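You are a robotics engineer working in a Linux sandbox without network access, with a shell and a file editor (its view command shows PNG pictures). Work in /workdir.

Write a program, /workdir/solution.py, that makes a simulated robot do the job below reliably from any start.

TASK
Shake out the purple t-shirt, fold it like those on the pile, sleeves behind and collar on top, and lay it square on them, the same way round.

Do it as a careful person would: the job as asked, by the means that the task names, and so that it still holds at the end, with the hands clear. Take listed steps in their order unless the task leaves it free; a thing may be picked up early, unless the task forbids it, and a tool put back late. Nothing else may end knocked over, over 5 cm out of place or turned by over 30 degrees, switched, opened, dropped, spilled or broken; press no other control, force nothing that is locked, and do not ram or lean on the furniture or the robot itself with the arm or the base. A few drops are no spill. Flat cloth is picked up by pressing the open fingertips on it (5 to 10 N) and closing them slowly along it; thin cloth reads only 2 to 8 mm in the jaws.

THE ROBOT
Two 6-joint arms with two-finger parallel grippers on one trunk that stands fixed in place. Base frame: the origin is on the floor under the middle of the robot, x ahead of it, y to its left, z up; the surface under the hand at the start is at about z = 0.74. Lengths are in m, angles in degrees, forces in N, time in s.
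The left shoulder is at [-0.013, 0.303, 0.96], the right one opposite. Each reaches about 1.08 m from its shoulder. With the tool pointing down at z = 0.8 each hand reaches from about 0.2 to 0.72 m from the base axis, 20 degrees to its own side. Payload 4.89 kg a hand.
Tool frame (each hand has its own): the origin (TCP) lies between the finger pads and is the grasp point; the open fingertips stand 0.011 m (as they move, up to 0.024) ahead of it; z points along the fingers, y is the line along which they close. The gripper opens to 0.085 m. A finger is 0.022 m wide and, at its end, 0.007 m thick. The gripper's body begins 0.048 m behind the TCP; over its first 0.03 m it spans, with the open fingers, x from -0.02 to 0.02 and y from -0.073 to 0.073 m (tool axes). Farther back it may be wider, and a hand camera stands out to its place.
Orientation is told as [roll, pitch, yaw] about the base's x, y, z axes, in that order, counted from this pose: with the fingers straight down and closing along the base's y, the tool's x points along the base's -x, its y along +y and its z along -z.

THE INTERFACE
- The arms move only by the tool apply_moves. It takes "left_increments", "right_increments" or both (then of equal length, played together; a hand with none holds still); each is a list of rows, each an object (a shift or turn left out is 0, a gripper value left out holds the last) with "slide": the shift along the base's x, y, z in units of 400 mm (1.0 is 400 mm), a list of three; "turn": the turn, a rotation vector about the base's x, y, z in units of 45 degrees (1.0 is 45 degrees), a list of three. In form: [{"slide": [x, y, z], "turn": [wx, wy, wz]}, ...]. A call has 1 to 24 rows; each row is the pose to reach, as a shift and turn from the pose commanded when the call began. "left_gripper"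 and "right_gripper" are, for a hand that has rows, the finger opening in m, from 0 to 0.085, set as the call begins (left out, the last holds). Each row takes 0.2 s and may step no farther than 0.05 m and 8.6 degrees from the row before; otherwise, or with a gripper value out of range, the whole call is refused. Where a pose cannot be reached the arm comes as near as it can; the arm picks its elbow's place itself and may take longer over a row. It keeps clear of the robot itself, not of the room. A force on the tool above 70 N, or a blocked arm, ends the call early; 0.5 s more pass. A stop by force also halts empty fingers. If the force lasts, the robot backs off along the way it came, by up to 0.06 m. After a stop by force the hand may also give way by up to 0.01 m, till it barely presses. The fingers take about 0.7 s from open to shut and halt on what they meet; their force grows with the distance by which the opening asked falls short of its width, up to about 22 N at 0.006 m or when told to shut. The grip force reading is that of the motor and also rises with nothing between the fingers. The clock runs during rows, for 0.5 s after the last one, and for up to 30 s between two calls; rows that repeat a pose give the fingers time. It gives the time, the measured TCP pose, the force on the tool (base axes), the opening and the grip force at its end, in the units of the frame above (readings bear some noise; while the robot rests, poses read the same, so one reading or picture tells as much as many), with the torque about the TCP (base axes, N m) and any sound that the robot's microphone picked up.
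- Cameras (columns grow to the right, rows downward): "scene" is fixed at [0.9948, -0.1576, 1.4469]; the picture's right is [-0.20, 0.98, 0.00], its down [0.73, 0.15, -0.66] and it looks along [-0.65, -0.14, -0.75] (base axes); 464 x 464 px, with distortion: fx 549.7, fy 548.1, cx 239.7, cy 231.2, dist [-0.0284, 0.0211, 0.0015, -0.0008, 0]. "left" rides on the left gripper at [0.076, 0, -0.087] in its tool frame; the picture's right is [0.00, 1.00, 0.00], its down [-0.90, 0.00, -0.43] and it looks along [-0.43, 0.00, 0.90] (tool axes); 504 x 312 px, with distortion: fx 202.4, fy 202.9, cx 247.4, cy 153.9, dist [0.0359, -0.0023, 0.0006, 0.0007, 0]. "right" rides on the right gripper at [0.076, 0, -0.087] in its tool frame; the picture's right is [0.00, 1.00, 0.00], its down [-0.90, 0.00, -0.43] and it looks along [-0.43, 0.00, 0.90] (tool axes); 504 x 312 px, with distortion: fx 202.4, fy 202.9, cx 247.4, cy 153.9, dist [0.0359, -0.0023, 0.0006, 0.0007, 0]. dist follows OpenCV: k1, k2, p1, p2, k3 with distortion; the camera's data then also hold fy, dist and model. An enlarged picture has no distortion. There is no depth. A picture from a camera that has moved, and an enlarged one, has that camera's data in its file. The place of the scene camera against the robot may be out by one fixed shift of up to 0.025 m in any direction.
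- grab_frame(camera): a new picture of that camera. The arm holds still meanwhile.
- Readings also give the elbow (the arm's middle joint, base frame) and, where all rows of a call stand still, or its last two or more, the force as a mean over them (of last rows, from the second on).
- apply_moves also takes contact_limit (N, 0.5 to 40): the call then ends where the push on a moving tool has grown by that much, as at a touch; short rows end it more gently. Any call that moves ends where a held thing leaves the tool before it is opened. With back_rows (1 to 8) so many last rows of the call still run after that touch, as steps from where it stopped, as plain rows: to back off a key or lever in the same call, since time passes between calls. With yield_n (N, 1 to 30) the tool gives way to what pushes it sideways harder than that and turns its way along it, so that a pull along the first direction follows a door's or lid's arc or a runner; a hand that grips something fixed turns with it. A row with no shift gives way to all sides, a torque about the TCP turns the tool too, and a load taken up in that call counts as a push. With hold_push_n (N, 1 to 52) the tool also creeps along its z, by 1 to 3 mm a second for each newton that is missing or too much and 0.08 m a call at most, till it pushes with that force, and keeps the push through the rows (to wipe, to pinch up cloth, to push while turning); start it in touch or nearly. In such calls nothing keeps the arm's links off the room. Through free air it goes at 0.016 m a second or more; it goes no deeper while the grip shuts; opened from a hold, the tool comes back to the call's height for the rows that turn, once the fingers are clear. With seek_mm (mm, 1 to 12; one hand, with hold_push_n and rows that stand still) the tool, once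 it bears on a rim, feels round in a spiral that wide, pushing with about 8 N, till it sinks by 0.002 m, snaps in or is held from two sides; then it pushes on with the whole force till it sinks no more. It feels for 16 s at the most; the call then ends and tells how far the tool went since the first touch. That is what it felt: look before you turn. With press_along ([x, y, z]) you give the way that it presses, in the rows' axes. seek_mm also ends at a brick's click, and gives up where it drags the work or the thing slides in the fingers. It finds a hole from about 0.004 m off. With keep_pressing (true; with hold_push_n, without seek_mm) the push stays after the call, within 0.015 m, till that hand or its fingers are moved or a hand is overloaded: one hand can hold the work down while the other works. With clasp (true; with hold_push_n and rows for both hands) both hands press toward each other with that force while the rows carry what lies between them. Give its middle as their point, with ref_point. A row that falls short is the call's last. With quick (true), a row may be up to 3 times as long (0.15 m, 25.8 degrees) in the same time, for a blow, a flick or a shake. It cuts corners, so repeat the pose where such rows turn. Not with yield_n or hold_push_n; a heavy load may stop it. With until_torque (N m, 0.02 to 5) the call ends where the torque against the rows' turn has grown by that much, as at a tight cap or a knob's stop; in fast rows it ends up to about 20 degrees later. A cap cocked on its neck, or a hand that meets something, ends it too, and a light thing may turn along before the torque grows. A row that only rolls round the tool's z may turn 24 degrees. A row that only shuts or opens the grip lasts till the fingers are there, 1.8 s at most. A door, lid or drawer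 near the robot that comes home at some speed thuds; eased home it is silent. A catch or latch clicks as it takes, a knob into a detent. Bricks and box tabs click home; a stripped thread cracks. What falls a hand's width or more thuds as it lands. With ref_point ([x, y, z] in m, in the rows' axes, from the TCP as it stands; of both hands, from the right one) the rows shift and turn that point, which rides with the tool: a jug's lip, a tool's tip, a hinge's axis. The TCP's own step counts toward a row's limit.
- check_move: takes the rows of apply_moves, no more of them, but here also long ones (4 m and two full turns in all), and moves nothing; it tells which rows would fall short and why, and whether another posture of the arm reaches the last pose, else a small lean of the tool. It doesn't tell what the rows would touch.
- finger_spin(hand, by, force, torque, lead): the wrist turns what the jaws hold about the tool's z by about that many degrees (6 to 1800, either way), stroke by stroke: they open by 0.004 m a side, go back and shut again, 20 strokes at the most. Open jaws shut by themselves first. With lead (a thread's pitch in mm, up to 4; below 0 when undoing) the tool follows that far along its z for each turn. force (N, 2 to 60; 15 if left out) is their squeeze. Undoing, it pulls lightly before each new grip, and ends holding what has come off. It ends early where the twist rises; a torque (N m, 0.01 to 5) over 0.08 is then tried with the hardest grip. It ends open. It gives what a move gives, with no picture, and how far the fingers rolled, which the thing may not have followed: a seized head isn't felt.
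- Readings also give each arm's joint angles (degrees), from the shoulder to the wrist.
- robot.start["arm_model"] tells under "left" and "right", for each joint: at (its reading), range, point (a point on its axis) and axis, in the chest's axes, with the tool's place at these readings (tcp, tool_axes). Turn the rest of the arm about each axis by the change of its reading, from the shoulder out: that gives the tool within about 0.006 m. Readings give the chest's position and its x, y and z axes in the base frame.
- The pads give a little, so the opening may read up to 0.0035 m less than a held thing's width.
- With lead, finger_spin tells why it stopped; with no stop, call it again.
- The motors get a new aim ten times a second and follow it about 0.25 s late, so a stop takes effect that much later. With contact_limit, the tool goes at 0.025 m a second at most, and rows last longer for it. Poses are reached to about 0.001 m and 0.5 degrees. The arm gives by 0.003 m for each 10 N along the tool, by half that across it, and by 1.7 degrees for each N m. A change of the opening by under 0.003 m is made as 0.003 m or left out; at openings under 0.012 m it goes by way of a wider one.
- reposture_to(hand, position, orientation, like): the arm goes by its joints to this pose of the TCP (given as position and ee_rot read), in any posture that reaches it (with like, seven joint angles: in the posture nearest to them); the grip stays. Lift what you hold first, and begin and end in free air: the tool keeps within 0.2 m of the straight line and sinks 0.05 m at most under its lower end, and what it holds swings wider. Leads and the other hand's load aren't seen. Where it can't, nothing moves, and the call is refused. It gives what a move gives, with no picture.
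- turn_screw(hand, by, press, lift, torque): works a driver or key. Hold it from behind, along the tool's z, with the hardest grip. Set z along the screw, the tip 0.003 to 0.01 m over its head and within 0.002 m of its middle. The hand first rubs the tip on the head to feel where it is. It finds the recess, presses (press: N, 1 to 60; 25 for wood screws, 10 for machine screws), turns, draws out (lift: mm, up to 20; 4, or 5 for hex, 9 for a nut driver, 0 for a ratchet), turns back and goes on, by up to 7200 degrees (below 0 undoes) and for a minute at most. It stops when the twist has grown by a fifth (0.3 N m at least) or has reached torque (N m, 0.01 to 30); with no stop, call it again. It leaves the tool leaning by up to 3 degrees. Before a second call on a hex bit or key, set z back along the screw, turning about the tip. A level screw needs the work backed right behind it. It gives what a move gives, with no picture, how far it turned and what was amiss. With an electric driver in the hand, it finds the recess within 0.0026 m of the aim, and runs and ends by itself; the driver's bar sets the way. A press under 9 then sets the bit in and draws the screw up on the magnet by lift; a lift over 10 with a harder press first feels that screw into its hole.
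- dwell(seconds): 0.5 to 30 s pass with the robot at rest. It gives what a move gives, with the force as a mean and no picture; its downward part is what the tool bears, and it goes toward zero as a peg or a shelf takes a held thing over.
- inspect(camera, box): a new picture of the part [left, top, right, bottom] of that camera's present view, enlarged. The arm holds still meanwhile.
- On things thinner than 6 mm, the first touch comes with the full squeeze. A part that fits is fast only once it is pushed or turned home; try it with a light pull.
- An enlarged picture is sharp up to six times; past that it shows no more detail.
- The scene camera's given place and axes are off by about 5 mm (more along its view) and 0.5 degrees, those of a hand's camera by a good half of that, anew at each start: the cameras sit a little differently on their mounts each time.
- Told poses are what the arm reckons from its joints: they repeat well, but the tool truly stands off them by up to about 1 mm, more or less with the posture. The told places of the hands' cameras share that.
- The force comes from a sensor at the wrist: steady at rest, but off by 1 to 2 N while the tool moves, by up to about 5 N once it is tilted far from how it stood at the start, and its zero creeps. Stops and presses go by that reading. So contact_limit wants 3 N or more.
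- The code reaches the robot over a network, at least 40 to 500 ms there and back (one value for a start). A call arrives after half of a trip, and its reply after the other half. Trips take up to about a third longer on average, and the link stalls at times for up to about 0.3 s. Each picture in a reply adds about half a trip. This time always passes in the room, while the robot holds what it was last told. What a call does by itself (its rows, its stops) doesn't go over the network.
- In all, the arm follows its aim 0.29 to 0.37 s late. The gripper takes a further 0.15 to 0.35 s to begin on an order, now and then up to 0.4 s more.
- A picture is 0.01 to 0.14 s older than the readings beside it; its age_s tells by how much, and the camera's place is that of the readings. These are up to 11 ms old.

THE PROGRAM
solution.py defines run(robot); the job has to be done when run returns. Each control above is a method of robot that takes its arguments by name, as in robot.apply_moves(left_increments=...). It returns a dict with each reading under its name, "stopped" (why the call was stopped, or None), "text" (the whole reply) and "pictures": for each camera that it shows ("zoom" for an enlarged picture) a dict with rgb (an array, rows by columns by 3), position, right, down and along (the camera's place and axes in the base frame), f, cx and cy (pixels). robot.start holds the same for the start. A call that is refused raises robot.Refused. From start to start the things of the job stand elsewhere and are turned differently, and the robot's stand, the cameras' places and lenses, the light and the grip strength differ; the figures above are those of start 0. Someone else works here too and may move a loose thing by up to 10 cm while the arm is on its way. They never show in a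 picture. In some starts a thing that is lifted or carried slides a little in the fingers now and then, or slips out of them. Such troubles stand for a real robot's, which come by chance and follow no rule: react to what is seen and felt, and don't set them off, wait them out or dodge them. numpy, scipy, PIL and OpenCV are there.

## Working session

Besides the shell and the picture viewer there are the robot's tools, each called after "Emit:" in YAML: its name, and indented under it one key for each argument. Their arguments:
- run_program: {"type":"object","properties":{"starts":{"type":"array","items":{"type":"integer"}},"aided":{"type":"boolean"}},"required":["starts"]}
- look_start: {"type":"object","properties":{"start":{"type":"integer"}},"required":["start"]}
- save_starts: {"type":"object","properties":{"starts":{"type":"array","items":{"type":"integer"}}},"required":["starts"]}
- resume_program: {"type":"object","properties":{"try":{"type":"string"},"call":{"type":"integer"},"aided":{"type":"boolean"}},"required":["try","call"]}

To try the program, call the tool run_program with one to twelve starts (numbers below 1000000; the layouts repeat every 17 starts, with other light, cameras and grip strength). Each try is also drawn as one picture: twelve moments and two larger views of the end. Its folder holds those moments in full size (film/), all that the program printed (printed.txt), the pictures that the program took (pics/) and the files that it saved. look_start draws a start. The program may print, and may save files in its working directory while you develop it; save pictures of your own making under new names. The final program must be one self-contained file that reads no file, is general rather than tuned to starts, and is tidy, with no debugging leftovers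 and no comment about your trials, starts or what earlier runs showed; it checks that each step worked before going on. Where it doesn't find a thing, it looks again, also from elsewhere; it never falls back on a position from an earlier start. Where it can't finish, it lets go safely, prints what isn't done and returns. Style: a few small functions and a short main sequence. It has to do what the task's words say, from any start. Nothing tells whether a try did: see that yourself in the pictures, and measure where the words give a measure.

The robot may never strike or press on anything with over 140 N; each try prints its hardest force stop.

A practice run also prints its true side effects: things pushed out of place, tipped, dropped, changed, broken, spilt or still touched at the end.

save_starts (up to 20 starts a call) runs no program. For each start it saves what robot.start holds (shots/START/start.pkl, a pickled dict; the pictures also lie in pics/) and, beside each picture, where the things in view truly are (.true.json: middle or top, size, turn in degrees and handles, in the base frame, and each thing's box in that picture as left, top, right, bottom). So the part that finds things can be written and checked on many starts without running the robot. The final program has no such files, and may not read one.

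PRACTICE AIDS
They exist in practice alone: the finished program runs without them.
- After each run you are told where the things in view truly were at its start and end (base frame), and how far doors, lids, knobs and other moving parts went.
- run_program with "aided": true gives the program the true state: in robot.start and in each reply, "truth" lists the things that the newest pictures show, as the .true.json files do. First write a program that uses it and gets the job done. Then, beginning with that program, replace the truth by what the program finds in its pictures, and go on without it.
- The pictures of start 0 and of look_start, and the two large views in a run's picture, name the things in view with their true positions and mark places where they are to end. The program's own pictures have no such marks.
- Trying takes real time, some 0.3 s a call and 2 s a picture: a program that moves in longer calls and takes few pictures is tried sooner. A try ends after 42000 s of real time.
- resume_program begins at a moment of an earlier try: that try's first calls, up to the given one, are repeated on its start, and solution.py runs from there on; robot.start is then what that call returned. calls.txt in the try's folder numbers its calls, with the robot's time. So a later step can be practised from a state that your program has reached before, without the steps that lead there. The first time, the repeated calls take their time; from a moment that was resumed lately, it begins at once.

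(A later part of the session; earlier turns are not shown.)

```bash
cd /workdir; cat dev/c1_arms.py
```

```text
"""Shakes out the purple t-shirt, folds it like those on the pile and lays it on them.

Points are (x, y) in the base frame and heights count from the table top. A hand's pose is
[x, y, height, lean x, lean y, yaw] of its fingertips; the lean is the way its top is tipped.
"""
import itertools
import re
from types import SimpleNamespace

import cv2
import numpy as np
from scipy import ndimage, optimize
from scipy.spatial.transform import Rotation

TABLE = 0.74
TIP = 0.023
TRAVEL_HEIGHT = 0.16
SIDE = {"left": 1, "right": -1}
BASE = {hand: np.array([0.06, 0.42 * side, 0.96 - TABLE]) for hand, side in SIDE.items()}
PARK = {hand: np.array([0.44, 0.44 * side, 0.30, 0, 0, 0]) for hand, side in SIDE.items()}
DOWN = np.diag([-1.0, 1.0, -1.0])
CELL = 0.002
GRID = np.stack(np.meshgrid(np.arange(0, 1.4, CELL), np.arange(-1.1, 1.0, CELL), indexing="ij"), -1)
RANDOM = np.random.default_rng(0)

PILE_HEIGHT, PILE_SIZE = 0.042, np.array([0.189, 0.229])
HALF_WIDTH, LENGTH = 0.161, 0.446
LAST_START, LAST_LAY = 850, 1150


class Unfinished(Exception):
    """The job cannot go on."""


class Spoiled(Unfinished):
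    """The shirt has to be shaken out anew."""


# ---------------------------------------------------------------- plane geometry

def norm(v):
    return np.linalg.norm(v, axis=-1)


def unit(v):
    return v / (norm(v)[..., None] + 1e-12)


def angle(v):
    return np.degrees(np.arctan2(v[..., 1], v[..., 0]))


def heading(degrees):
    return np.stack([np.cos(np.radians(degrees)), np.sin(np.radians(degrees))], -1)


def left_of(v):
    return np.stack([-v[..., 1], v[..., 0]], -1)


def wrap(degrees, period=360):
    return (degrees + period / 2) % period - period / 2


def above(value, limit):
    return np.maximum(value - limit, 0)


def at(image, points):
    """Values of an image over GRID at these points."""
    index = np.rint((points[..., :2] - GRID[0, 0]) / CELL).astype(int)
    return image[index[..., 0].clip(0, image.shape[0] - 1), index[..., 1].clip(0, image.shape[1] - 1)]


def level(relief, point):
    """The height of what cloth at this point lies on: the table or the pile."""
    return PILE_HEIGHT * (at(relief, point) == PILE_HEIGHT)


def mirrored(points):
    return np.vstack([points, np.multiply(points, [-1, 1])])


class Frame:
    """Axes on the table: y runs along a direction, x to the left of it."""

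    def __init__(self, origin, degrees):
        self.origin, self.angle = np.asarray(origin, float), float(degrees)
        self.y = heading(self.angle)
        self.x = left_of(self.y)

    def world(self, points):
        return self.origin + np.asarray(points) @ [self.x, self.y]

    def local(self, points):
        return (points - self.origin) @ np.transpose([self.x, self.y])

    def shifted(self, point):
        return Frame(self.world(point), self.angle)


# ---------------------------------------------------------------- a model of the arms

BALLS = np.array([35, 50, 50, 55, 40, 60, 60, 50, 50, 60, 60, 60, 60, 60, 90, 90, 68, 68, 68, 85, 85]) / 1000
OWN_ARM_GAP = np.array([0.15, 0.17, 0.18, 0.19, 0.15, 0.19, 0.15])
HULL = np.array([[a * x, b * y, z] for a in (1, -1) for b in (1, -1)
                 for x, y, z in ((0.012, 0.035, -0.035), (0.02, 0.06, -0.07), (0.04, 0.04, -0.12))]
                + [[0.10, y, z] for y in (0.025, -0.025) for z in (-0.095, -0.13)])
LEANS = np.array([p for p in itertools.product(np.arange(-67.5, 68, 7.5), repeat=2) if np.hypot(*p) <= 70])
LEAN_CHANGE = norm(LEANS[:, None] - LEANS) ** 2 / 60


def tool_axes(poses):
    poses = np.atleast_2d(poses)
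    lean = Rotation.from_rotvec(np.c_[-poses[:, 4], poses[:, 3], np.zeros(len(poses))], degrees=True)
    return (lean * Rotation.from_euler("z", poses[:, 5:], degrees=True)).as_matrix() @ DOWN


def arm_at(hand, poses):
    """Centres of the BALLS that cover the arm, how far it is stretched, and its last joint's angle."""
    poses, side, base = np.atleast_2d(poses), SIDE[hand], BASE[hand]
    axes, tip = tool_axes(poses), poses[:, :3]
    x, z = axes[:, :, 0], axes[:, :, 2]
    wrist3 = tip - (TIP + 0.242) * z
    swing = angle(wrist3 - base) + side * np.degrees(np.arcsin(np.minimum(0.134 / norm((wrist3 - base)[:, :2]), 1)))
    across = np.c_[-left_of(heading(swing)), np.zeros(len(poses))]
    link = unit(np.cross(across, z))
    wrist2 = wrist3 - 0.1 * link
    wrist1 = wrist2 - 0.134 * side * across
    span, ahead = norm(wrist1 - base), unit(wrist1 - base)
    foot = np.clip((0.425 ** 2 - 0.392 ** 2 + span ** 2) / (2 * span), 0, 0.425)[:, None]
    elbow = base + foot * ahead + np.sqrt(0.425 ** 2 - foot ** 2) * np.cross(across, ahead)
    balls = [tip - k * z for k in (0.04, 0.09, 0.145, 0.205)] + [tip - 0.11 * z + 0.076 * x, wrist3, wrist2]
    balls += [wrist3 - 0.035 * z, wrist2 - 0.035 * link, (wrist1 + wrist2) / 2]
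    balls += [wrist1 + k * (elbow - wrist1) for k in np.linspace(0, 1, 5)]
    balls += [elbow + k * (base - elbow) + 0.138 * side * across for k in np.linspace(0, 1, 5)] + [base + 0 * tip]
    roll = np.degrees(np.arctan2((np.cross(x, link) * z).sum(1), -(x * link).sum(1)))
    rough = swing - poses[:, 5]
    return np.stack(balls, 1), span, rough + wrap(roll - rough)


def distances(a, b):
    return np.sqrt(above((a ** 2).sum(-1)[..., None] + (b ** 2).sum(-1)[..., None, :] - 2 * a @ b.swapaxes(-1, -2), 0))


def trouble(hand, poses, relief):
    """By how much each pose is out of reach or too near the room or the robot's body; and the arm's balls."""
    shape, poses = poses.shape[:-1], poses.reshape(-1, 6)
    balls, span, roll = arm_at(hand, poses)
    hull = poses[:, None, :3] + HULL @ tool_axes(poses).swapaxes(1, 2)
    total = above(span, 0.80) + above(abs(roll), 166) / 500 + above(at(relief, poses), poses[:, 2])
    total += above(at(relief, hull) + 0.012, hull[..., 2]).max(1)
    total += above(at(relief, balls[:, 5:11]) + 0.08, balls[:, 5:11, 2]).max(1)
    total += above(OWN_ARM_GAP, distances(balls[:, :7], balls[:, 16:]).min(2)).max(1)
    total += above(0.15, norm(balls[:, :11, :2])).max(1)
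    return total.reshape(shape), balls.reshape(*shape, -1, 3)


def clash(balls, others, margin):
    """By how much two arms are nearer to each other than the margin."""
    return above(margin + BALLS[:, None] + BALLS, distances(balls, others)).max((-1, -2))


def within_reach(hand, poses):
    poses = np.array(poses, float)
    poses[:, :2] -= 1.2 * above(arm_at(hand, poses)[1], 0.807)[:, None] * unit(poses[:, :2] - BASE[hand][:2])
    return poses


def rows_between(start, end, step, turn):
    change = end - start
    count = np.ceil(max(norm(change[:, :3]).max() / step, norm(change[:, 3:]).max() / turn, 1))
    return list(np.linspace(start, end, int(count) + 1)[1:])


def plan_travel(start, goal, relief):
    """A route of poses for both hands that keeps them high and the arms apart, and how tight it gets."""
    def raised(poses):
        return np.maximum(poses, [-np.inf, -np.inf, TRAVEL_HEIGHT, -np.inf, -np.inf, -np.inf])

    def rated(stations):
        route = np.array([start, raised(start), *raised(stations), raised(goal), goal])
        rows = np.vstack([rows_between(a, b, 0.04, 8) for a, b in zip(route, route[1:])])
        (left, left_balls), (right, right_balls) = (trouble(hand, rows[:, i], relief) for i, hand in enumerate(SIDE))
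        tight = clash(left_balls, right_balls, 0.08)
        cost = len(rows) + 1e4 * np.sum(tight ** 2 + left ** 2 + right ** 2) + np.sum(above(norm(stations[..., 3:5]), 45) ** 2)
        return SimpleNamespace(route=route, tight=tight.max(), cost=cost,
                               clear=tight.max() <= max(tight[0], tight[-1], 0.02) and max(left + right) < 0.03)

    best = rated(np.empty((0, 2, 6)))
    if not best.clear:
        stops = np.array([start, list(PARK.values()), goal])
        orders = [[0, 0, 0], [0, 0, 1], [0, 1, 1], [1, 1, 1], [0, 1, 2], [1, 1, 2], [1, 2, 2], [2, 2, 2]]
        routes = [rated(np.stack([stops[a, 0], stops[b, 1]], 1)) for a in orders for b in orders]
        best = min(routes + [rated(np.linspace(start, goal, 5)[1:-1])], key=lambda option: option.cost)
        for _ in range(0 if best.clear else 250):
            change = RANDOM.normal(size=(3, 2, 6)) * [0.06, 0.06, 0.06, 12, 12, 20] * (RANDOM.random((3, 2, 1)) < 0.3)
            best = min(best, rated(best.route[2:-2] + change), key=lambda option: option.cost)
    return best


def lean_choices(hand, closing, way, relief):
    """All poses along a way of [x, y, height, wished lean, turn], by [way round, waypoint, lean], with their cost."""
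    swing = angle(way[0, :2] - BASE[hand][:2])
    yaws = swing + wrap(closing + np.array([-90, 90]) - swing)
    poses = np.tile(way[:, None], (2, 1, len(LEANS), 1))
    poses[..., 3:5] = (LEANS @ np.stack([heading(yaws), heading(yaws + 90)], 1))[:, None]
    poses[..., 5] += yaws[:, None, None]
    bad, balls = trouble(hand, poses, relief)
    cost = norm(poses[..., 3:5] - way[:, None, 3:5]) ** 2 / 60
    cost[:, 0] += np.where(LEANS[:, 1] == 0, 0.02 * abs(yaws - swing)[:, None], np.inf)
    return SimpleNamespace(poses=poses, bad=bad, balls=balls, cost=cost)


def smoothest(choices, others):
    """The path through the choices that changes its lean least and keeps clear of the other arm's balls."""
    bad = choices.bad + sum(clash(choices.balls, balls[:, None], 0.035) for balls in others)
    cost = choices.cost + 6000 * bad
    total, links = cost[:, 0], []
    for row in cost.swapaxes(0, 1)[1:]:
        step = total[:, None] + LEAN_CHANGE
        links.append(step.argmin(2))
        total = step.min(2) + row
    way_round, *leans = np.unravel_index(total.argmin(), total.shape)
    for link in links[::-1]:
        leans.insert(0, link[way_round, leans[0]])
    index = way_round, np.arange(len(leans)), leans
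    return SimpleNamespace(cost=total.min(), poses=choices.poses[index], balls=choices.balls[index], trouble=bad[index].max())


def plan_paths(closings, ways, relief):
    """Paths for one hand or both, each planned in turn round the other."""
    choices = {hand: lean_choices(hand, closings[hand], np.array(way, float), relief) for hand, way in ways.items()}
    parked = [arm_at(hand, PARK[hand])[0] for hand in SIDE if hand not in ways]
    paths = {}
    for hand in list(ways) * (2 * len(ways) - 1):
        paths[hand] = smoothest(choices[hand], parked + [path.balls for other, path in paths.items() if other != hand])
    return paths


def waypoint(point, height, lean=(0, 0), turn=0):
    return [*point, height, *lean, turn]


def line_turn(left, right):
    """How far the line from the right hand to the left one is turned from the arms' most open stance."""
    middle = (left + right) / 2
    return wrap(angle(left - right) - angle(unit(BASE["left"][:2] - middle) - unit(BASE["right"][:2] - middle)))


def plan_pinch(hand, spot, inward, bite, relief):
    """The line along which to close the fingers at a spot: inward over the cloth's edge if the arm allows it."""
    turns = np.array([0, 20, -20, 40, -40, 65, -65, 90])
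    leans = np.unique(LEANS)
    costs = []
    for closing in angle(inward) + turns:
        yaw = wrap(closing - 90 - angle(spot - BASE[hand][:2]), 180) + angle(spot - BASE[hand][:2])
        poses = np.array([waypoint(spot, level(relief, spot), lean * heading(y), y)
                          for y in (yaw, yaw - 180, yaw + 180) for lean in leans])
        costs.append((6000 * trouble(hand, poses, relief)[0] + norm(poses[:, 3:5]) ** 2 / 200).min())
    cost, askew = min(zip(costs + abs(turns) / 4, turns))
    shift = heading(angle(inward) + askew) * np.cos(np.radians(askew)) * bite / 2
    return SimpleNamespace(closing=angle(inward) + askew, askew=askew, spot=spot, shift=shift, held=spot + shift, cost=cost)


def plan_carry(spots, routes, relief, bite=0.04):
    """The best way to pinch at spots [(point, inward)] and follow one of routes(pinches), or None."""
    best = None
    for hands in itertools.permutations(SIDE, len(spots)):
        pinches = {hand: plan_pinch(hand, *spot, bite, relief) for hand, spot in zip(hands, spots)}
        crossed = len(hands) == 2 and abs(line_turn(pinches["left"].spot, pinches["right"].spot)) > 105
        if crossed or max(pinch.cost for pinch in pinches.values()) > 120:
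            continue
        for extra, ways, *note in routes(pinches):
            if best and extra > best.cost:
                break
            ways = {hand: [waypoint(pinch.spot, level(relief, pinch.spot)), *way] for (hand, pinch), way in zip(pinches.items(), ways)}
            paths = plan_paths({hand: pinch.closing for hand, pinch in pinches.items()}, ways, relief)
            cost = extra + sum(paths[hand].cost + pinches[hand].cost for hand in hands)
            if max(path.trouble for path in paths.values()) < 0.012 and (best is None or cost < best.cost):
                best = SimpleNamespace(cost=cost, pinches=pinches, bite=bite, note=note,
                                       paths={hand: path.poses for hand, path in paths.items()})
    return best


# ---------------------------------------------------------------- moving the arms

class Arms:
    def __init__(self, robot):
        self.robot, self.reading, self.relief = robot, robot.start, np.zeros((1, 1))
        self.yaw = {hand: robot.start[hand + "_ee_rot"][2] for hand in SIDE}

    def pose(self, hand):
        axes = Rotation.from_euler("xyz", self.reading[hand + "_ee_rot"], degrees=True).as_matrix() @ DOWN
        tip = self.reading[hand + "_position"] + TIP * axes[:, 2] - [0, 0, TABLE]
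        lean = -unit(axes[:2, 2]) * np.degrees(np.arccos(np.clip(-axes[2, 2], -1, 1)))
        yaw = angle((tool_axes(np.r_[tip, lean, 0])[0] @ DOWN).T @ axes[:, 1]) - 90
        return np.r_[tip, lean, self.yaw[hand] + wrap(yaw - self.yaw[hand])]

    def holding(self, hands):
        return all(0.0008 < self.reading[hand + "_gripper_width"] < 0.028 for hand in hands)

    def play(self, rows, opening=None, **options):
        """One call with rows of poses, the first being the present one; gives the number of rows that ran."""
        for hand, poses in rows.items():
            axes = tool_axes(poses)
            tcp = poses[:, :3] - TIP * axes[:, :, 2]
            turns = Rotation.from_matrix(axes @ axes[0].T).as_rotvec(degrees=True) / 45
            options[hand + "_increments"] = [{"slide": slide.tolist(), "turn": turn.tolist()}
                                             for slide, turn in zip((tcp[1:] - tcp[0]) / 0.4, turns[1:])]
            if opening is not None:
                options[hand + "_gripper"] = opening
        self.reading = self.robot.apply_moves(**options)
        short = re.search(r"(?:as the arm can:|stopped in) row (\d+)", self.reading["text"])
        done = min(int(short[1]), len(poses) - 1) if short else len(poses) - 1
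        self.yaw.update({hand: poses[done, 5] for hand, poses in rows.items()})
        return done

    def go(self, paths, step=0.045, wait=0, settle=1, **options):
        """Moves the hands together through their paths' poses; tells whether nothing stopped them."""
        goals = np.array([within_reach(hand, path) for hand, path in paths.items()]).swapaxes(0, 1)
        goals, turn = list(goals) + [goals[-1]] * settle, 20 if options.get("quick") else 7
        for _ in range(8):
            rows, reached = [np.array([self.pose(hand) for hand in paths])] * (1 + wait), []
            for goal in goals:
                rows += rows_between(rows[-1], goal, step, turn)
                reached.append(len(rows) - 1)
            done = self.play(dict(zip(paths, np.swapaxes(rows[:25], 0, 1))), **options)
            skipped = done < len(rows[1:25])
            goals, wait = [goal for goal, row in zip(goals, reached) if row > done][skipped and done not in reached:], 0
            if self.reading["stopped"] or not goals:
                break
        return not self.reading["stopped"]

    def miss(self, goals):
        return max(norm(self.pose(hand)[:3] - goal[:3]) for hand, goal in goals.items())

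    def travel(self, goals, opening=None):
        """Takes empty hands to their goals; a hand without a goal parks."""
        goals = {hand: within_reach(hand, [goal])[0] for hand, goal in goals.items()}
        for attempt in range(4):
            ends = {**PARK, **(goals if attempt != 2 else {})}
            way = plan_travel(np.array([self.pose(hand) for hand in SIDE]), np.array(list(ends.values())), self.relief)
            pace = dict(step=0.11, quick=True) if way.tight < 0.03 and attempt == 0 else dict(step=0.04)
            self.go(dict(zip(SIDE, way.route[1:].swapaxes(0, 1))), opening=opening, **pace)
            if self.miss({**PARK, **goals}) < 0.03 and (not goals or self.miss(goals) < 0.01):
                return True
        return False

    def press(self, poses, opening, thickness, force):
        """Sets the open fingertips down on cloth that lies up to this high; tells whether they bear on it."""
        def over(height):
            return {hand: pose + [0, 0, height + 0.011 * np.sin(np.radians(norm(pose[3:5]))), 0, 0, 0] for hand, pose in poses.items()}

        if not self.travel(over(0.115), opening):
            return False
        unloaded = {hand: self.reading[hand + "_ft_force"][2] for hand in poses}
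        self.go({hand: [pose] for hand, pose in over(thickness + 0.006).items()}, step=0.03, settle=0)
        for _ in range(4):
            self.go({hand: [self.pose(hand)] for hand in poses}, settle=2 + int(thickness / 0.006),
                    hold_push_n=force, press_along=[0, 0, -1])
            if all(self.reading[hand + "_ft_force"][2] - unloaded[hand] > 0.45 * force for hand in poses):
                return True
        return False

    def pinch(self, plan, thickness, force):
        """Presses, then sweeps the outer finger over the cloth's edge to the inner one."""
        if not self.press({hand: path[0] for hand, path in plan.paths.items()}, plan.bite, thickness, force):
            return False
        paths = {hand: self.pose(hand) + np.outer([0.5, 1], np.r_[pinch.shift, 0, 0, 0, 0])
                 for hand, pinch in plan.pinches.items()}
        self.go(paths, wait=1, opening=0, hold_push_n=force, press_along=[0, 0, -1])
        return self.holding(paths)

    def release(self, plan, stroke):
        """Opens the fingers and rises, first stroking the pinched fold flat along their closing line."""
        self.go({hand: [self.pose(hand)] for hand in plan.paths}, settle=0, opening=plan.bite)
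        paths = {}
        for hand, path in plan.paths.items():
            along = heading(plan.pinches[hand].closing + path[-1, 5] - path[0, 5])
            rises = 0.004 + 0.03 * np.sin(np.radians(norm(path[-1, 3:5]))), 0.095
            paths[hand] = self.pose(hand) + [np.r_[stroke * along, rise, 0, 0, 0] for rise in rises]
        self.go(paths, step=0.03, settle=0)

    def carry(self, plan, thickness=0.0, force=7, stroke=0.0, shake_at=None, slow_from=None):
        """Pinches, follows the plan and lets go; tells whether the cloth was held all the way."""
        def follow(index, **options):
            return self.go({hand: path[index] for hand, path in plan.paths.items()}, **options)

        if plan is None:
            return False
        held = self.pinch(plan, thickness, force)
        if held and shake_at:
            held = (follow(slice(1, shake_at + 1), settle=0)
                    and follow(shake_at + np.array([1, 1, 0, 0, 1, 1, 0, 0]), step=0.14, settle=0, quick=True)
                    and follow(slice(shake_at + 2, None), wait=5))
        elif held and slow_from:
            held = follow(slice(1, slow_from), step=0.035) and follow(slice(slow_from, None), step=0.02, wait=2)
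        elif held:
            held = follow(slice(1, None), step=0.035)
        if not held and max(self.pose(hand)[2] for hand in plan.paths) > 0.17:
            follow(slice(-2, None))
        self.release(plan, stroke * held)
        return held
```

```bash
cd /workdir; cat dev/c2_see.py
```

```text
# ---------------------------------------------------------------- seeing

def overhead(picture, height):
    """A picture redrawn over GRID as if all in it lay at this height, with the table's colour made white."""
    ray = np.dstack([GRID, np.full(GRID.shape[:2], TABLE + height)]) - picture["position"]
    depth = np.maximum(ray @ picture["along"], 1e-3)
    x, y = np.clip(ray @ picture["right"] / depth, -2, 2), np.clip(ray @ picture["down"] / depth, -2, 2)
    k1, k2, p1, p2, k3 = picture.get("dist", np.zeros(5))
    r2 = x * x + y * y
    radial = 1 + r2 * (k1 + r2 * (k2 + r2 * k3))
    column = picture["f"] * (x * radial + 2 * p1 * x * y + p2 * (r2 + 2 * x * x)) + picture["cx"]
    row = picture.get("fy", picture["f"]) * (y * radial + p1 * (r2 + 2 * y * y) + 2 * p2 * x * y) + picture["cy"]
    rgb = np.asarray(picture["rgb"], np.float32)
    inside = (r2 < 4) & (column > 1) & (row > 1) & (column < rgb.shape[1] - 2) & (row < rgb.shape[0] - 2)
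    seen = inside & ((y < 0.13) | (abs(x) < 0.30) & (y < 0.62))
    light = rgb[rgb.sum(2) >= np.percentile(rgb.sum(2), 75)]
    rgb = cv2.remap(rgb / np.median(light, 0), column.astype(np.float32), row.astype(np.float32), cv2.INTER_LINEAR)
    red, green, blue = cv2.GaussianBlur(rgb * inside[..., None], (0, 0), 0.8).transpose(2, 0, 1)
    total = red + green + blue + 0.2
    return SimpleNamespace(
        picture=picture, seen=seen, light=np.log(total),
        purple=((blue - green) / total > 0.075) & (blue > red),
        pink=((red - green) / total > 0.075) & (blue > green) & (red > blue),
        orange=((red - blue) / total > 0.13) & (green > blue))


def largest(mask):
    labels, _ = ndimage.label(mask)
    return labels == 1 + np.argmax(np.bincount(labels.ravel(), minlength=2)[1:])


def grown(mask, reach):
    return cv2.distanceTransform(np.uint8(~mask), cv2.DIST_L2, 5) * CELL <= reach


def signed_gap(mask):
    outside, inside = (cv2.distanceTransform(np.uint8(m), cv2.DIST_L2, 5) for m in (~mask, mask))
    return CELL * np.where(mask, 0.5 - inside, outside - 0.5)


def garment(view, colour):
    """The largest patch of a colour together with its orange print, or None."""
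    core = largest(~grown(~grown(colour, 0.003), 0.005))
    core = grown(core, 0.003)
    if core.sum() * CELL ** 2 < 0.005:
        return None
    hull = cv2.fillConvexPoly(np.zeros(core.shape, np.uint8), cv2.convexHull(cv2.findNonZero(np.uint8(core))), 1) > 0
    emblem = view.orange & grown(hull, 0.006)
    mask = core | grown(emblem, 0.012) & ~grown(~grown(core | emblem, 0.012), 0.012)
    mask = ndimage.binary_fill_holes(largest(mask))
    edge = max(cv2.findContours(np.uint8(mask), cv2.RETR_EXTERNAL, cv2.CHAIN_APPROX_NONE)[0], key=len)
    corners = cv2.approxPolyDP(edge, 2.5, True)[:, 0]
    return SimpleNamespace(
        view=view, mask=mask, points=GRID[mask], emblem=GRID[emblem & mask], area=mask.sum() * CELL ** 2,
        outline=GRID[edge[:, 0, 1], edge[:, 0, 0]], corners=GRID[corners[:, 1], corners[:, 0]],
        gap=signed_gap(mask), whole=view.seen[grown(mask, 0.008)].all())


def photograph(arms, centre, facing=None, height=0.48):
    """A picture of the table round a point, from the hand that is nearest to it."""
    hand = min(SIDE, key=lambda h: norm(centre - BASE[h][:2]))
    out = unit(centre - BASE[hand][:2])
    ahead = out if facing is None else facing
    poses = np.array([waypoint(centre - 0.05 * ahead - back * out, height, 5 * ahead - 100 * back * out,
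                               angle(out) + wrap(angle(ahead) - angle(out))) for back in np.arange(0, 0.4, 0.01)])
    arms.travel({hand: poses[np.argmin(trouble(hand, poses, arms.relief)[0])]}, opening=0.085)
    return arms.robot.grab_frame(camera=hand)["pictures"][hand]


def find(arms, colour, centre, level, height=0.48):
    """The garment of this colour, seen whole. Looks again from elsewhere where it is cut off or missing."""
    places = [centre + offset for offset in ([0, 0.3], [0, -0.3], [0.2, 0], [-0.2, 0])]
    cloth, facing = None, None
    for attempt in range(7):
        view = overhead(photograph(arms, centre, facing, height), level)
        cloth = garment(view, getattr(view, colour) & view.seen)
        if cloth and (cloth.whole or attempt >= 2):
            return cloth
        if cloth:
            centre, size, turn = cv2.minAreaRect(np.float32(cloth.outline))
            centre, height = np.array(centre), height + 0.04
            out = angle(centre - min(BASE.values(), key=lambda base: norm(centre - base[:2]))[:2])
            facing = heading(out + wrap(turn + 90 * (size[0] > size[1]) - out, 180))
        elif places:
            centre = places.pop(0)
    raise Unfinished(f"the {colour} shirt was not found")


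def shows_print(cloth):
    return len(cloth.emblem) * CELL ** 2 > 0.002


def rectangle(cloth, collar):
    """The frame at the middle of a folded shirt, with y roughly at the collar's angle, and its size."""
    def bounds(degrees):
        return np.percentile(Frame([0, 0], degrees).local(cloth.points[::3]), [1.5, 98.5], axis=0)

    turn = min(collar + np.arange(-45, 45, 1.0), key=lambda degrees: np.ptp(bounds(degrees), axis=0).prod())
    return Frame(Frame([0, 0], turn).world(bounds(turn).mean(0)), turn), np.ptp(bounds(turn), axis=0) / 0.97


# ---------------------------------------------------------------- the table and what stands on it

def table_edge(view, centre):
    """The table's frame: origin on its front edge, y inward. The edge is the strongest step down in brightness."""
    clear = view.seen & ~grown(view.purple | view.pink, 0.015)
    inward = angle(centre) + np.arange(-70, 70, 1.0)
    depths, along = np.arange(0.04, 0.5, 0.004), np.arange(-0.28, 0.281, 0.01)
    ahead = heading(inward)[:, None, None]
    lines = centre - depths[:, None, None] * ahead + along[:, None] * left_of(ahead)
    near, far = lines - 0.006 * ahead, lines + 0.006 * ahead
    step = np.clip(at(view.light, far) - at(view.light, near), -0.4, 0.4) * at(clear, near) * at(clear, far)
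    i, j = np.unravel_index(step.mean(2).argmax(), step.shape[:2])
    return Frame(centre - depths[j] * heading(inward[i]), inward[i])


def wall_depth(view, frame):
    """How far in the table meets the wall: a dark seam along it."""
    depths, along = np.arange(0.45, 0.9, 0.004), np.arange(-0.35, 0.351, 0.01)
    lines = frame.world(np.stack(np.broadcast_arrays(along, depths[:, None]), -1))
    sides = [lines - 0.02 * frame.y, lines + 0.02 * frame.y]
    dip = np.minimum(*[at(view.light, side) for side in sides]) - at(view.light, lines)
    return depths[(np.clip(dip, -0.05, 0.05) * at(view.seen, sides[0]) * at(view.seen, sides[1])).sum(1).argmax()]


def find_tub(picture, where):
    """The cells under the washing tub, found by its thin bright rim."""
    view = overhead(picture, 0.083)
    light = cv2.GaussianBlur(view.light, (0, 0), 1.0)
    ridge = np.max([light - np.maximum(np.roll(light, step, (0, 1)), np.roll(light, np.negative(step), (0, 1)))
                    for step in ((5, 0), (0, 5), (4, 4), (4, -4))], axis=0)
    ridge = np.float32(np.clip(ridge, 0, 0.06) * (where & ~grown(~view.seen, 0.015)))[::2, ::2]
    patch = np.stack(np.meshgrid(*[np.arange(-46, 47) * 2 * CELL] * 2, indexing="ij"), -1)

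    def beyond_rim(frame, points):
        corner = abs(frame.local(points)) - [0.098, 0.093]
        return norm(above(corner, 0)) + np.minimum(corner.max(-1), 0) - 0.032

    best = (0.018, None)
    for degrees in range(0, 180, 3):
        rim = np.float32(abs(beyond_rim(Frame([0, 0], degrees), patch)) < 0.003)
        score = cv2.filter2D(ridge, -1, rim / rim.sum(), borderType=cv2.BORDER_CONSTANT)
        if score.max() > best[0]:
            best = score.max(), Frame(GRID[::2, ::2][np.unravel_index(score.argmax(), score.shape)], degrees)
    return best[0], beyond_rim(best[1], GRID) < 0.025 if best[1] else np.zeros(GRID.shape[:2], bool)


class Table:
    """relief: the height of what stands at each cell; crowding: how far a cell lies outside the free top."""

    def __init__(self, arms):
        views = [overhead(picture, 0.03) for picture in arms.robot.start["pictures"].values()]
        near = (norm(GRID) > 0.35) & (norm(GRID) < 1.1)
        heap = max((largest(view.purple & near) for view in views), key=np.sum)
        shirt = self.find_shirt(arms, GRID[heap].mean(0) if heap.any() else np.array([0.65, 0]), 0.01)
        self.frame = table_edge(shirt.view, self.shirt_at)
        self.read([photograph(arms, self.frame.world([across, 0.28]), self.frame.y) for across in (0.22, 0, -0.22)])
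        self.find_pile(arms)

    def read(self, pictures):
        views = [overhead(picture, 0) for picture in pictures]
        across, depth = self.frame.local(GRID).transpose(2, 0, 1)
        wall = np.median([wall_depth(view, self.frame) for view in views])
        self.top = (depth > 0) & (depth < wall) & (abs(across) < 0.65)
        seen = np.any([view.seen for view in views], axis=0)
        shirt = grown(np.any([largest(view.purple) for view in views], axis=0), 0.02)
        pink = np.any([view.pink & view.seen for view in views], axis=0) & self.top & (depth > 0.02) & ~shirt
        pile = largest(~grown(~pink, 0.014))
        self.pile_at = GRID[pile].mean(0) if pile.any() else self.frame.origin
        self.fixed = np.where(depth > 0, 0.0, np.where(GRID[..., 0] < 0.2, 0.06, -0.3))
        self.fixed[self.top & (~seen & (depth > 0.2) | grown(pink & ~grown(pile, 0.08), 0.015))] = 0.06
        plain = self.top & (depth > 0.03) & ~grown(pink, 0.025) & ~shirt
        self.fixed[max((find_tub(picture, plain) for picture in pictures), key=lambda tub: tub[0])[1]] = 0.09
        self.fixed[(depth > wall - 0.02) | (across > np.where(depth > -0.1, 0.58, 0.5))] = 1.0
        self.top &= (abs(across) < 0.45) & (depth > 0.025)

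    def find_pile(self, arms):
        cloth = find(arms, "pink", self.pile_at, PILE_HEIGHT - 0.012, height=0.36)
        if not shows_print(cloth):
            raise Unfinished("it could not be seen which way round the pile lies")
        frame, self.pile_size = rectangle(cloth, angle(cloth.points.mean(0) - cloth.emblem.mean(0)))
        self.set_pile(arms, frame)

    def find_shirt(self, arms, centre, level, height=0.48):
        cloth = find(arms, "purple", centre, level, height)
        self.shirt_at = cloth.points.mean(0)
        return cloth

    def set_pile(self, arms, frame):
        self.pile, self.pile_at = frame, frame.origin
        under = (abs(frame.local(GRID)) < PILE_SIZE / 2).all(-1)
        self.relief = arms.relief = np.where(under, PILE_HEIGHT, self.fixed)
        free = self.top & ~grown(self.relief > 0, 0.025) & ~grown(self.relief > 0.05, 0.03) & ~grown(self.relief > 0.5, 0.07)
        self.crowding = cv2.distanceTransform(np.uint8(~free), cv2.DIST_L2, 5) * CELL
        self.spots = GRID[::8, ::8][self.crowding[::8, ::8] < 0.02]
```

```bash
cd /workdir; cat dev/c3_spread.py
```

```text
# ---------------------------------------------------------------- the shape of a t-shirt
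# In a shirt's frame the origin is the middle of the hem and y points to the collar.

def polyline(*corners, spacing=0.015):
    return np.vstack([np.linspace(a, b, max(2, int(norm(np.subtract(b, a)) / spacing))) for a, b in zip(corners, corners[1:])])


HEM = polyline((-0.14, 0), (0.14, 0))
HEM_END = np.vstack([HEM, mirrored(polyline((HALF_WIDTH, 0.02), (HALF_WIDTH, 0.11)))])
FLANK = polyline((HALF_WIDTH, 0.02), (HALF_WIDTH, 0.22))
SHOULDERS = mirrored(polyline((0, 0.43), (0.03, 0.435), (0.052, 0.445), (0.075, 0.433), (0.125, 0.406), spacing=0.008))


def gaps(cloth, frame, shape):
    """How far each point of a shape lies outside the cloth."""
    return ndimage.map_coordinates(cloth.gap, ((frame.world(shape) - GRID[0, 0]) / CELL).T, order=1, mode="nearest")


def fit(cloth, frame, shape):
    """The frame near this one in which the shape lies best on the cloth's outline."""
    def moved(change):
        return Frame(frame.origin + change[:2], frame.angle + 300 * change[2])

    best = optimize.least_squares(lambda change: np.r_[gaps(cloth, moved(change), shape), 0.15 * change],
                                  np.zeros(3), loss="soft_l1", f_scale=0.003, x_scale=0.01)
    return moved(best.x)


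def find_hem(cloth):
    """The frame of the likeliest hem, a straight edge of the shirt's width between square corners, and its misfit."""
    def misfit(frame):
        hollow = above(gaps(cloth, frame, HEM_END * [0.8, 0.8] + [0, 0.03]), 0)
        x, y = frame.local(cloth.outline).T
        stray = above(abs(x[y < 0.1]).max(initial=0), 0.19) + above(-y.min(), 0.03)
        return np.minimum(abs(gaps(cloth, frame, HEM_END)), 0.03).mean() + hollow.mean() + 0.2 * stray

    guesses = [Frame((a + b) / 2, angle(b - a) + 90) for a, b in itertools.permutations(cloth.corners, 2)
               if 0.22 < norm(b - a) < 0.36]
    frames = [fit(cloth, frame, HEM_END) for frame in sorted(guesses, key=misfit)[:5]]
    return min(((frame, misfit(frame)) for frame in frames), key=lambda found: found[1], default=(None, 1))


def flat_frame(cloth, hem, slack):
    """The shirt's frame if it lies flat and open with both sleeves out, within limits times the slack; else None."""
    x, y = hem.local(cloth.outline).T
    short = LENGTH - y[abs(x) < 0.08].max()
    body = np.vstack([mirrored(FLANK[:-3]), HEM, SHOULDERS - [0, short]])
    frame = fit(cloth, hem, body)
    misfit = abs(gaps(cloth, frame, body))
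    sleeves = min(x[y > 0.2].max(initial=0), -x[y > 0.2].min(initial=0))
    if max(abs(short) / 0.028, misfit.mean() / 0.0044, np.percentile(misfit, 95) / 0.0135) < slack and sleeves > 0.175:
        return frame


def tip_spot(table, cloth, tip):
    """Where to pinch a tip of the outline, farther in on the pile, and the direction into the cloth."""
    inward = unit(cloth.points[norm(cloth.points - tip) < 0.05].mean(0) - tip)
    return tip + (0.04 if level(table.relief, tip + 0.04 * inward) else 0.016) * inward, inward


def hem_corner(cloth, frame, side):
    points = frame.local(cloth.outline)
    points = points[points[:, 1] < 0.12]
    return points[np.argmax(points @ [side, -1])]


# ---------------------------------------------------------------- shaking out

def strain(hand, points, height):
    """A rough cost of having this hand at these points."""
    away, other = norm(points - BASE[hand][:2]), norm(points - BASE[hand][:2] * [1, -1])
    reach = np.hypot(away, height - BASE[hand][2])
    return 100 * above(reach, 0.85) + 3000 * above(reach, 1.05) + 500 * above(0.33, away) + 500 * above(0.47, other)


def pair_strain(left, right, height=0):
    crossing = abs(line_turn(left, right))
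    return strain("left", left, height) + strain("right", right, height) + 0.1 * above(crossing, 45) + 3 * above(crossing, 85)


def either_way(first, second):
    return np.minimum(pair_strain(first, second), pair_strain(second, first))


def placements(table, footprint, cost):
    """For each direction, the frame on the free top that costs least: [(cost, frame)], best first."""
    found = []
    for degrees in np.arange(0, 360, 10) + table.frame.angle:
        frame = Frame([0, 0], degrees)

        def where(point):
            return table.spots + frame.world(point)

        crowding = at(table.crowding, table.spots[:, None] + frame.world(footprint))
        costs = 1500 * crowding.max(1) + 3000 * crowding.mean(1) + cost(where, degrees)
        costs += 30 * norm(where(footprint.mean(0)) - table.frame.world([-0.04, 0.26]))
        found.append((costs.min(), Frame(table.spots[costs.argmin()], degrees)))
    return sorted(found, key=lambda option: option[0])


def lay_ways(pinches, frame, offsets, drop, turn=0):
    """Ways that lift the held points till the cloth hangs free, shake it, and lay it down along the frame's y."""
    top, start = drop + 0.05, frame.world([0, 1.08 * drop])
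    held = np.array([pinch.held for pinch in pinches.values()])
    middle = held.mean(0)
    ways = []
    for point, offset in zip(held, offsets):
        arm = angle(point - middle)
        radius = np.linspace(0.95 * norm(point - middle), 0.92 * abs(offset), 4)
        way = [waypoint(middle + radius[0] * heading(arm), 0.13)]
        way += [waypoint(middle + k / 3 * (start - middle) + radius[k] * heading(arm + k / 3 * turn),
                         top * share, turn=k / 3 * turn) for k, share in ((1, 0.7), (2, 0.95), (3, 1))]
        way += [waypoint(way[-1][:2], top + 0.09, turn=turn)]
        way += [waypoint(frame.world([taut * offset, short * drop]), 0.012 + high * drop, turn=turn)
                for short, high, taut in zip((1.08, 0.82, 0.49, 0.2, 0), (1.03, 0.64, 0.26, 0.06, 0), (0.94, 0.97, 0.98, 1, 1))]
        ways.append(way)
    return ways


def draw_out(arms, table, cloth, laid):
    """Lifts the shirt by a tip, at best the one that hung lowest when it was last laid, and lays it down in a line."""
    def routes(pinches):
        hand, = pinches

        def cost(where, _):
            near, far = where([0, 0]), where([0, 0.48])
            inland = table.frame.local(where([0, 0.3]))[:, 1]
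            return strain(hand, near, 0) + strain(hand, where([0, 0.54]), 0.6) + either_way(near, far) + 2000 * above(0.19, inland)

        for extra, frame in placements(table, mirrored(polyline((0.03, -0.02), (0.11, 0.25), (0.08, 0.48), spacing=0.06)), cost)[:3]:
            yield extra, lay_ways(pinches, frame, [0], 0.5), frame

    tips = cloth.outline[::4]
    slimness = np.array([-np.sum(norm(cloth.points[::4] - tip) < 0.06) / 700 for tip in tips])
    score = slimness + 1.5 * norm(tips - cloth.points.mean(0)) - 5 * at(table.crowding, tips) + 0.01 * RANDOM.normal(size=len(tips))
    if laid:
        score += 5 * laid.local(tips)[:, 1]
    for _ in range(4):
        tip = tips[score.argmax()]
        plan = plan_carry([tip_spot(table, cloth, tip)], routes, table.relief)
        if plan:
            return lay(arms, table, plan, 0.5, thickness=0.012)
        score[norm(tips - tip) < 0.06] = -np.inf


def lay_strain(where, x, drop):
    """A rough cost of a lay with the left hand this far to the left and the right hand opposite."""
    return sum(pair_strain(where([x, y]), where([-x, y]), height) for y, height in ((0, 0), (1.08 * drop, drop + 0.1)))


def plan_two_handed(table, spots, drop, half, places, sides=(1, -1), bite=0.04):
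    """Lays the cloth from two spots, held 2 * half apart, at one of places(x of the left hand).
    Side +1 puts the first spot on the left of the frame's y."""
    def routes(pinches):
        first, held = SIDE[next(iter(pinches))], np.array([pinch.held for pinch in pinches.values()])
        options = [(cost, frame, side) for side in sides for cost, frame in places(side * first * half)]
        for cost, frame, side in sorted(options, key=lambda option: option[0]):
            offsets = [side * half, -side * half]
            turn = line_turn(*frame.world([[offsets[0], 0], [offsets[1], 0]])[::first]) - line_turn(*held[::first])
            turn += wrap(angle(side * frame.x) - angle(held[0] - held[1]) - turn)
            yield cost, lay_ways(pinches, frame, offsets, drop, turn), frame

    return plan_carry(spots, routes, table.relief, bite)


def folding_places(table, side):
    """Where the shirt can be laid, with the left hand on this side of it, and then folded: [(cost, frame)]."""
    def cost(where, _):
        laying = lay_strain(where, 0.135 * side, 0.44)
        halving = np.min([sum(pair_strain(where([x, y]), where([-x, y])) for y in (0, 0.39)) for x in (0.07, -0.07)], 0)
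        sides = sum(np.minimum(either_way(where([0.15 * side, 0]), where([0.21 * side, 0.32])), 30) for side in (1, -1))
        return laying + halving + sides

    def sequel(laid):
        frames = [Frame(laid.world(drift), laid.angle) for drift in mirrored([[0.015, 0], [0.015, -0.03]])]
        plans = [plan_half_fold(table, frame, mirrored([[0.072, 0.012]]), LENGTH) for frame in frames]
        plans += [plan_side_fold(table, laid, side, [spot]) for side in (1, -1) for spot in ([0.155, -0.005], [0.215, 0.31])]
        return sum(0.1 * plan.cost + sum(abs(pinch.askew) / 2 for pinch in plan.pinches.values()) if plan else 150
                   for plan in plans)

    footprint = mirrored(polyline((0, -0.02), (0.175, -0.02), (0.175, 0.2), (0.225, 0.32), (0.07, 0.44), (0, 0.44), spacing=0.06))
    return [(rough + sequel(frame), frame) for rough, frame in placements(table, footprint, cost)[:6]]


def lay(arms, table, plan, drop, thickness, stroke=0.0):
    """Carries out a lay; gives the frame along which the cloth was laid, or None."""
    if plan and arms.carry(plan, thickness, stroke=stroke, shake_at=4):
        table.shirt_at = plan.note[0].world([0, drop / 2])
        return plan.note[0]


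def lay_by_tips(arms, table, cloth, tips, sides=(1, -1)):
    """Hangs the shirt from two tips of its outline."""
    spots = [tip_spot(table, cloth, tip) for tip in tips]
    half = 0.49 * norm(spots[0][0] - spots[1][0]) - 0.018
    footprint = mirrored(polyline((0, -0.02), (half + 0.02, -0.02), (half * 0.8, 0.33), (0, 0.36), spacing=0.07))

    def places(x):
        return placements(table, footprint, lambda where, _: lay_strain(where, x, 0.34))[:3]

    if half > 0.11:
        return lay(arms, table, plan_two_handed(table, spots, 0.34, half, places, sides), 0.3, thickness=0.008, stroke=-0.03)


def far_tips(cloth, laid):
    """The tip that hung lowest, and the one farthest from it."""
    first = cloth.corners[np.argmax(laid.local(cloth.corners)[:, 1])]
    return first, cloth.corners[np.argmax(norm(cloth.corners - first))]


def sleeve_tips(cloth, hem):
    points = cloth.outline[hem.local(cloth.outline)[:, 1] > 0.2]
    return [points[np.argmax(hem.local(points) @ [side, 0.3])] for side in (1, -1)]


def lay_by_hem(arms, table, cloth, hem, face_up, bite=0.028):
    """Hangs the shirt from the corners of its hem and lays it on its face where both hands can fold it."""
    inward, inset, stroke = ([0, 1], [0.014, 0.010], 0.03) if face_up else ([1, 0], [0.010, 0.014], -0.02)
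    spots = [(hem.world(hem_corner(cloth, hem, side) + np.multiply(inset, [-side, 1])),
              hem.world(np.multiply(inward, [-side, 1])) - hem.origin) for side in (1, -1)]
    half = HALF_WIDTH - 0.002 - inset[0] - inward[0] * bite / 2

    def places(x):
        return [(cost + 50 * table.used.count(frame), frame) for cost, frame in table.folding_places[np.sign(x)]]

    plan = plan_two_handed(table, spots, 0.44, half, places, [-1 if face_up else 1], bite)
    table.used.append(lay(arms, table, plan, 0.42, thickness=0.004, stroke=stroke))
    return table.used[-1]


def shake_out(arms, table):
    """Lays the shirt down again and again till it lies flat on its face; gives what is seen then, and its frame."""
    laid, face_up, steps = None, False, ["none"]
    while arms.reading["clock"] < LAST_LAY:
        cloth = table.find_shirt(arms, table.shirt_at, level(table.relief, table.shirt_at) + 0.006)
        hem, misfit = find_hem(cloth)
        spread = misfit < 0.009 and steps[-4:] != ["hem"] * 4
        face_up = not face_up if steps[-1] == "sleeves" else shows_print(cloth)
        if misfit < 0.009 and not face_up and steps[-1] == "hem":
            flat = flat_frame(cloth, hem, min(0.85 + 0.12 * steps.count("hem"), 1.5))
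            if flat:
                return cloth, flat
        tangled = steps[-1] == "tips" and cloth.area < 0.055 or steps[-2:] == ["tips"] * 2
        if spread and steps[-2:] != ["failed"] * 2:
            step, laid = "hem", lay_by_hem(arms, table, cloth, hem, face_up)
        elif spread and steps[-3:] != ["failed"] * 3:
            step, laid = "sleeves", lay_by_tips(arms, table, cloth, sleeve_tips(cloth, hem), [1])
        elif laid and not tangled:
            step, laid = "tips", lay_by_tips(arms, table, cloth, far_tips(cloth, laid))
        else:
            step, laid = "draw", draw_out(arms, table, cloth, laid)
        steps.append(step if laid else "failed")
    raise Unfinished("the shirt could not be spread flat")
```

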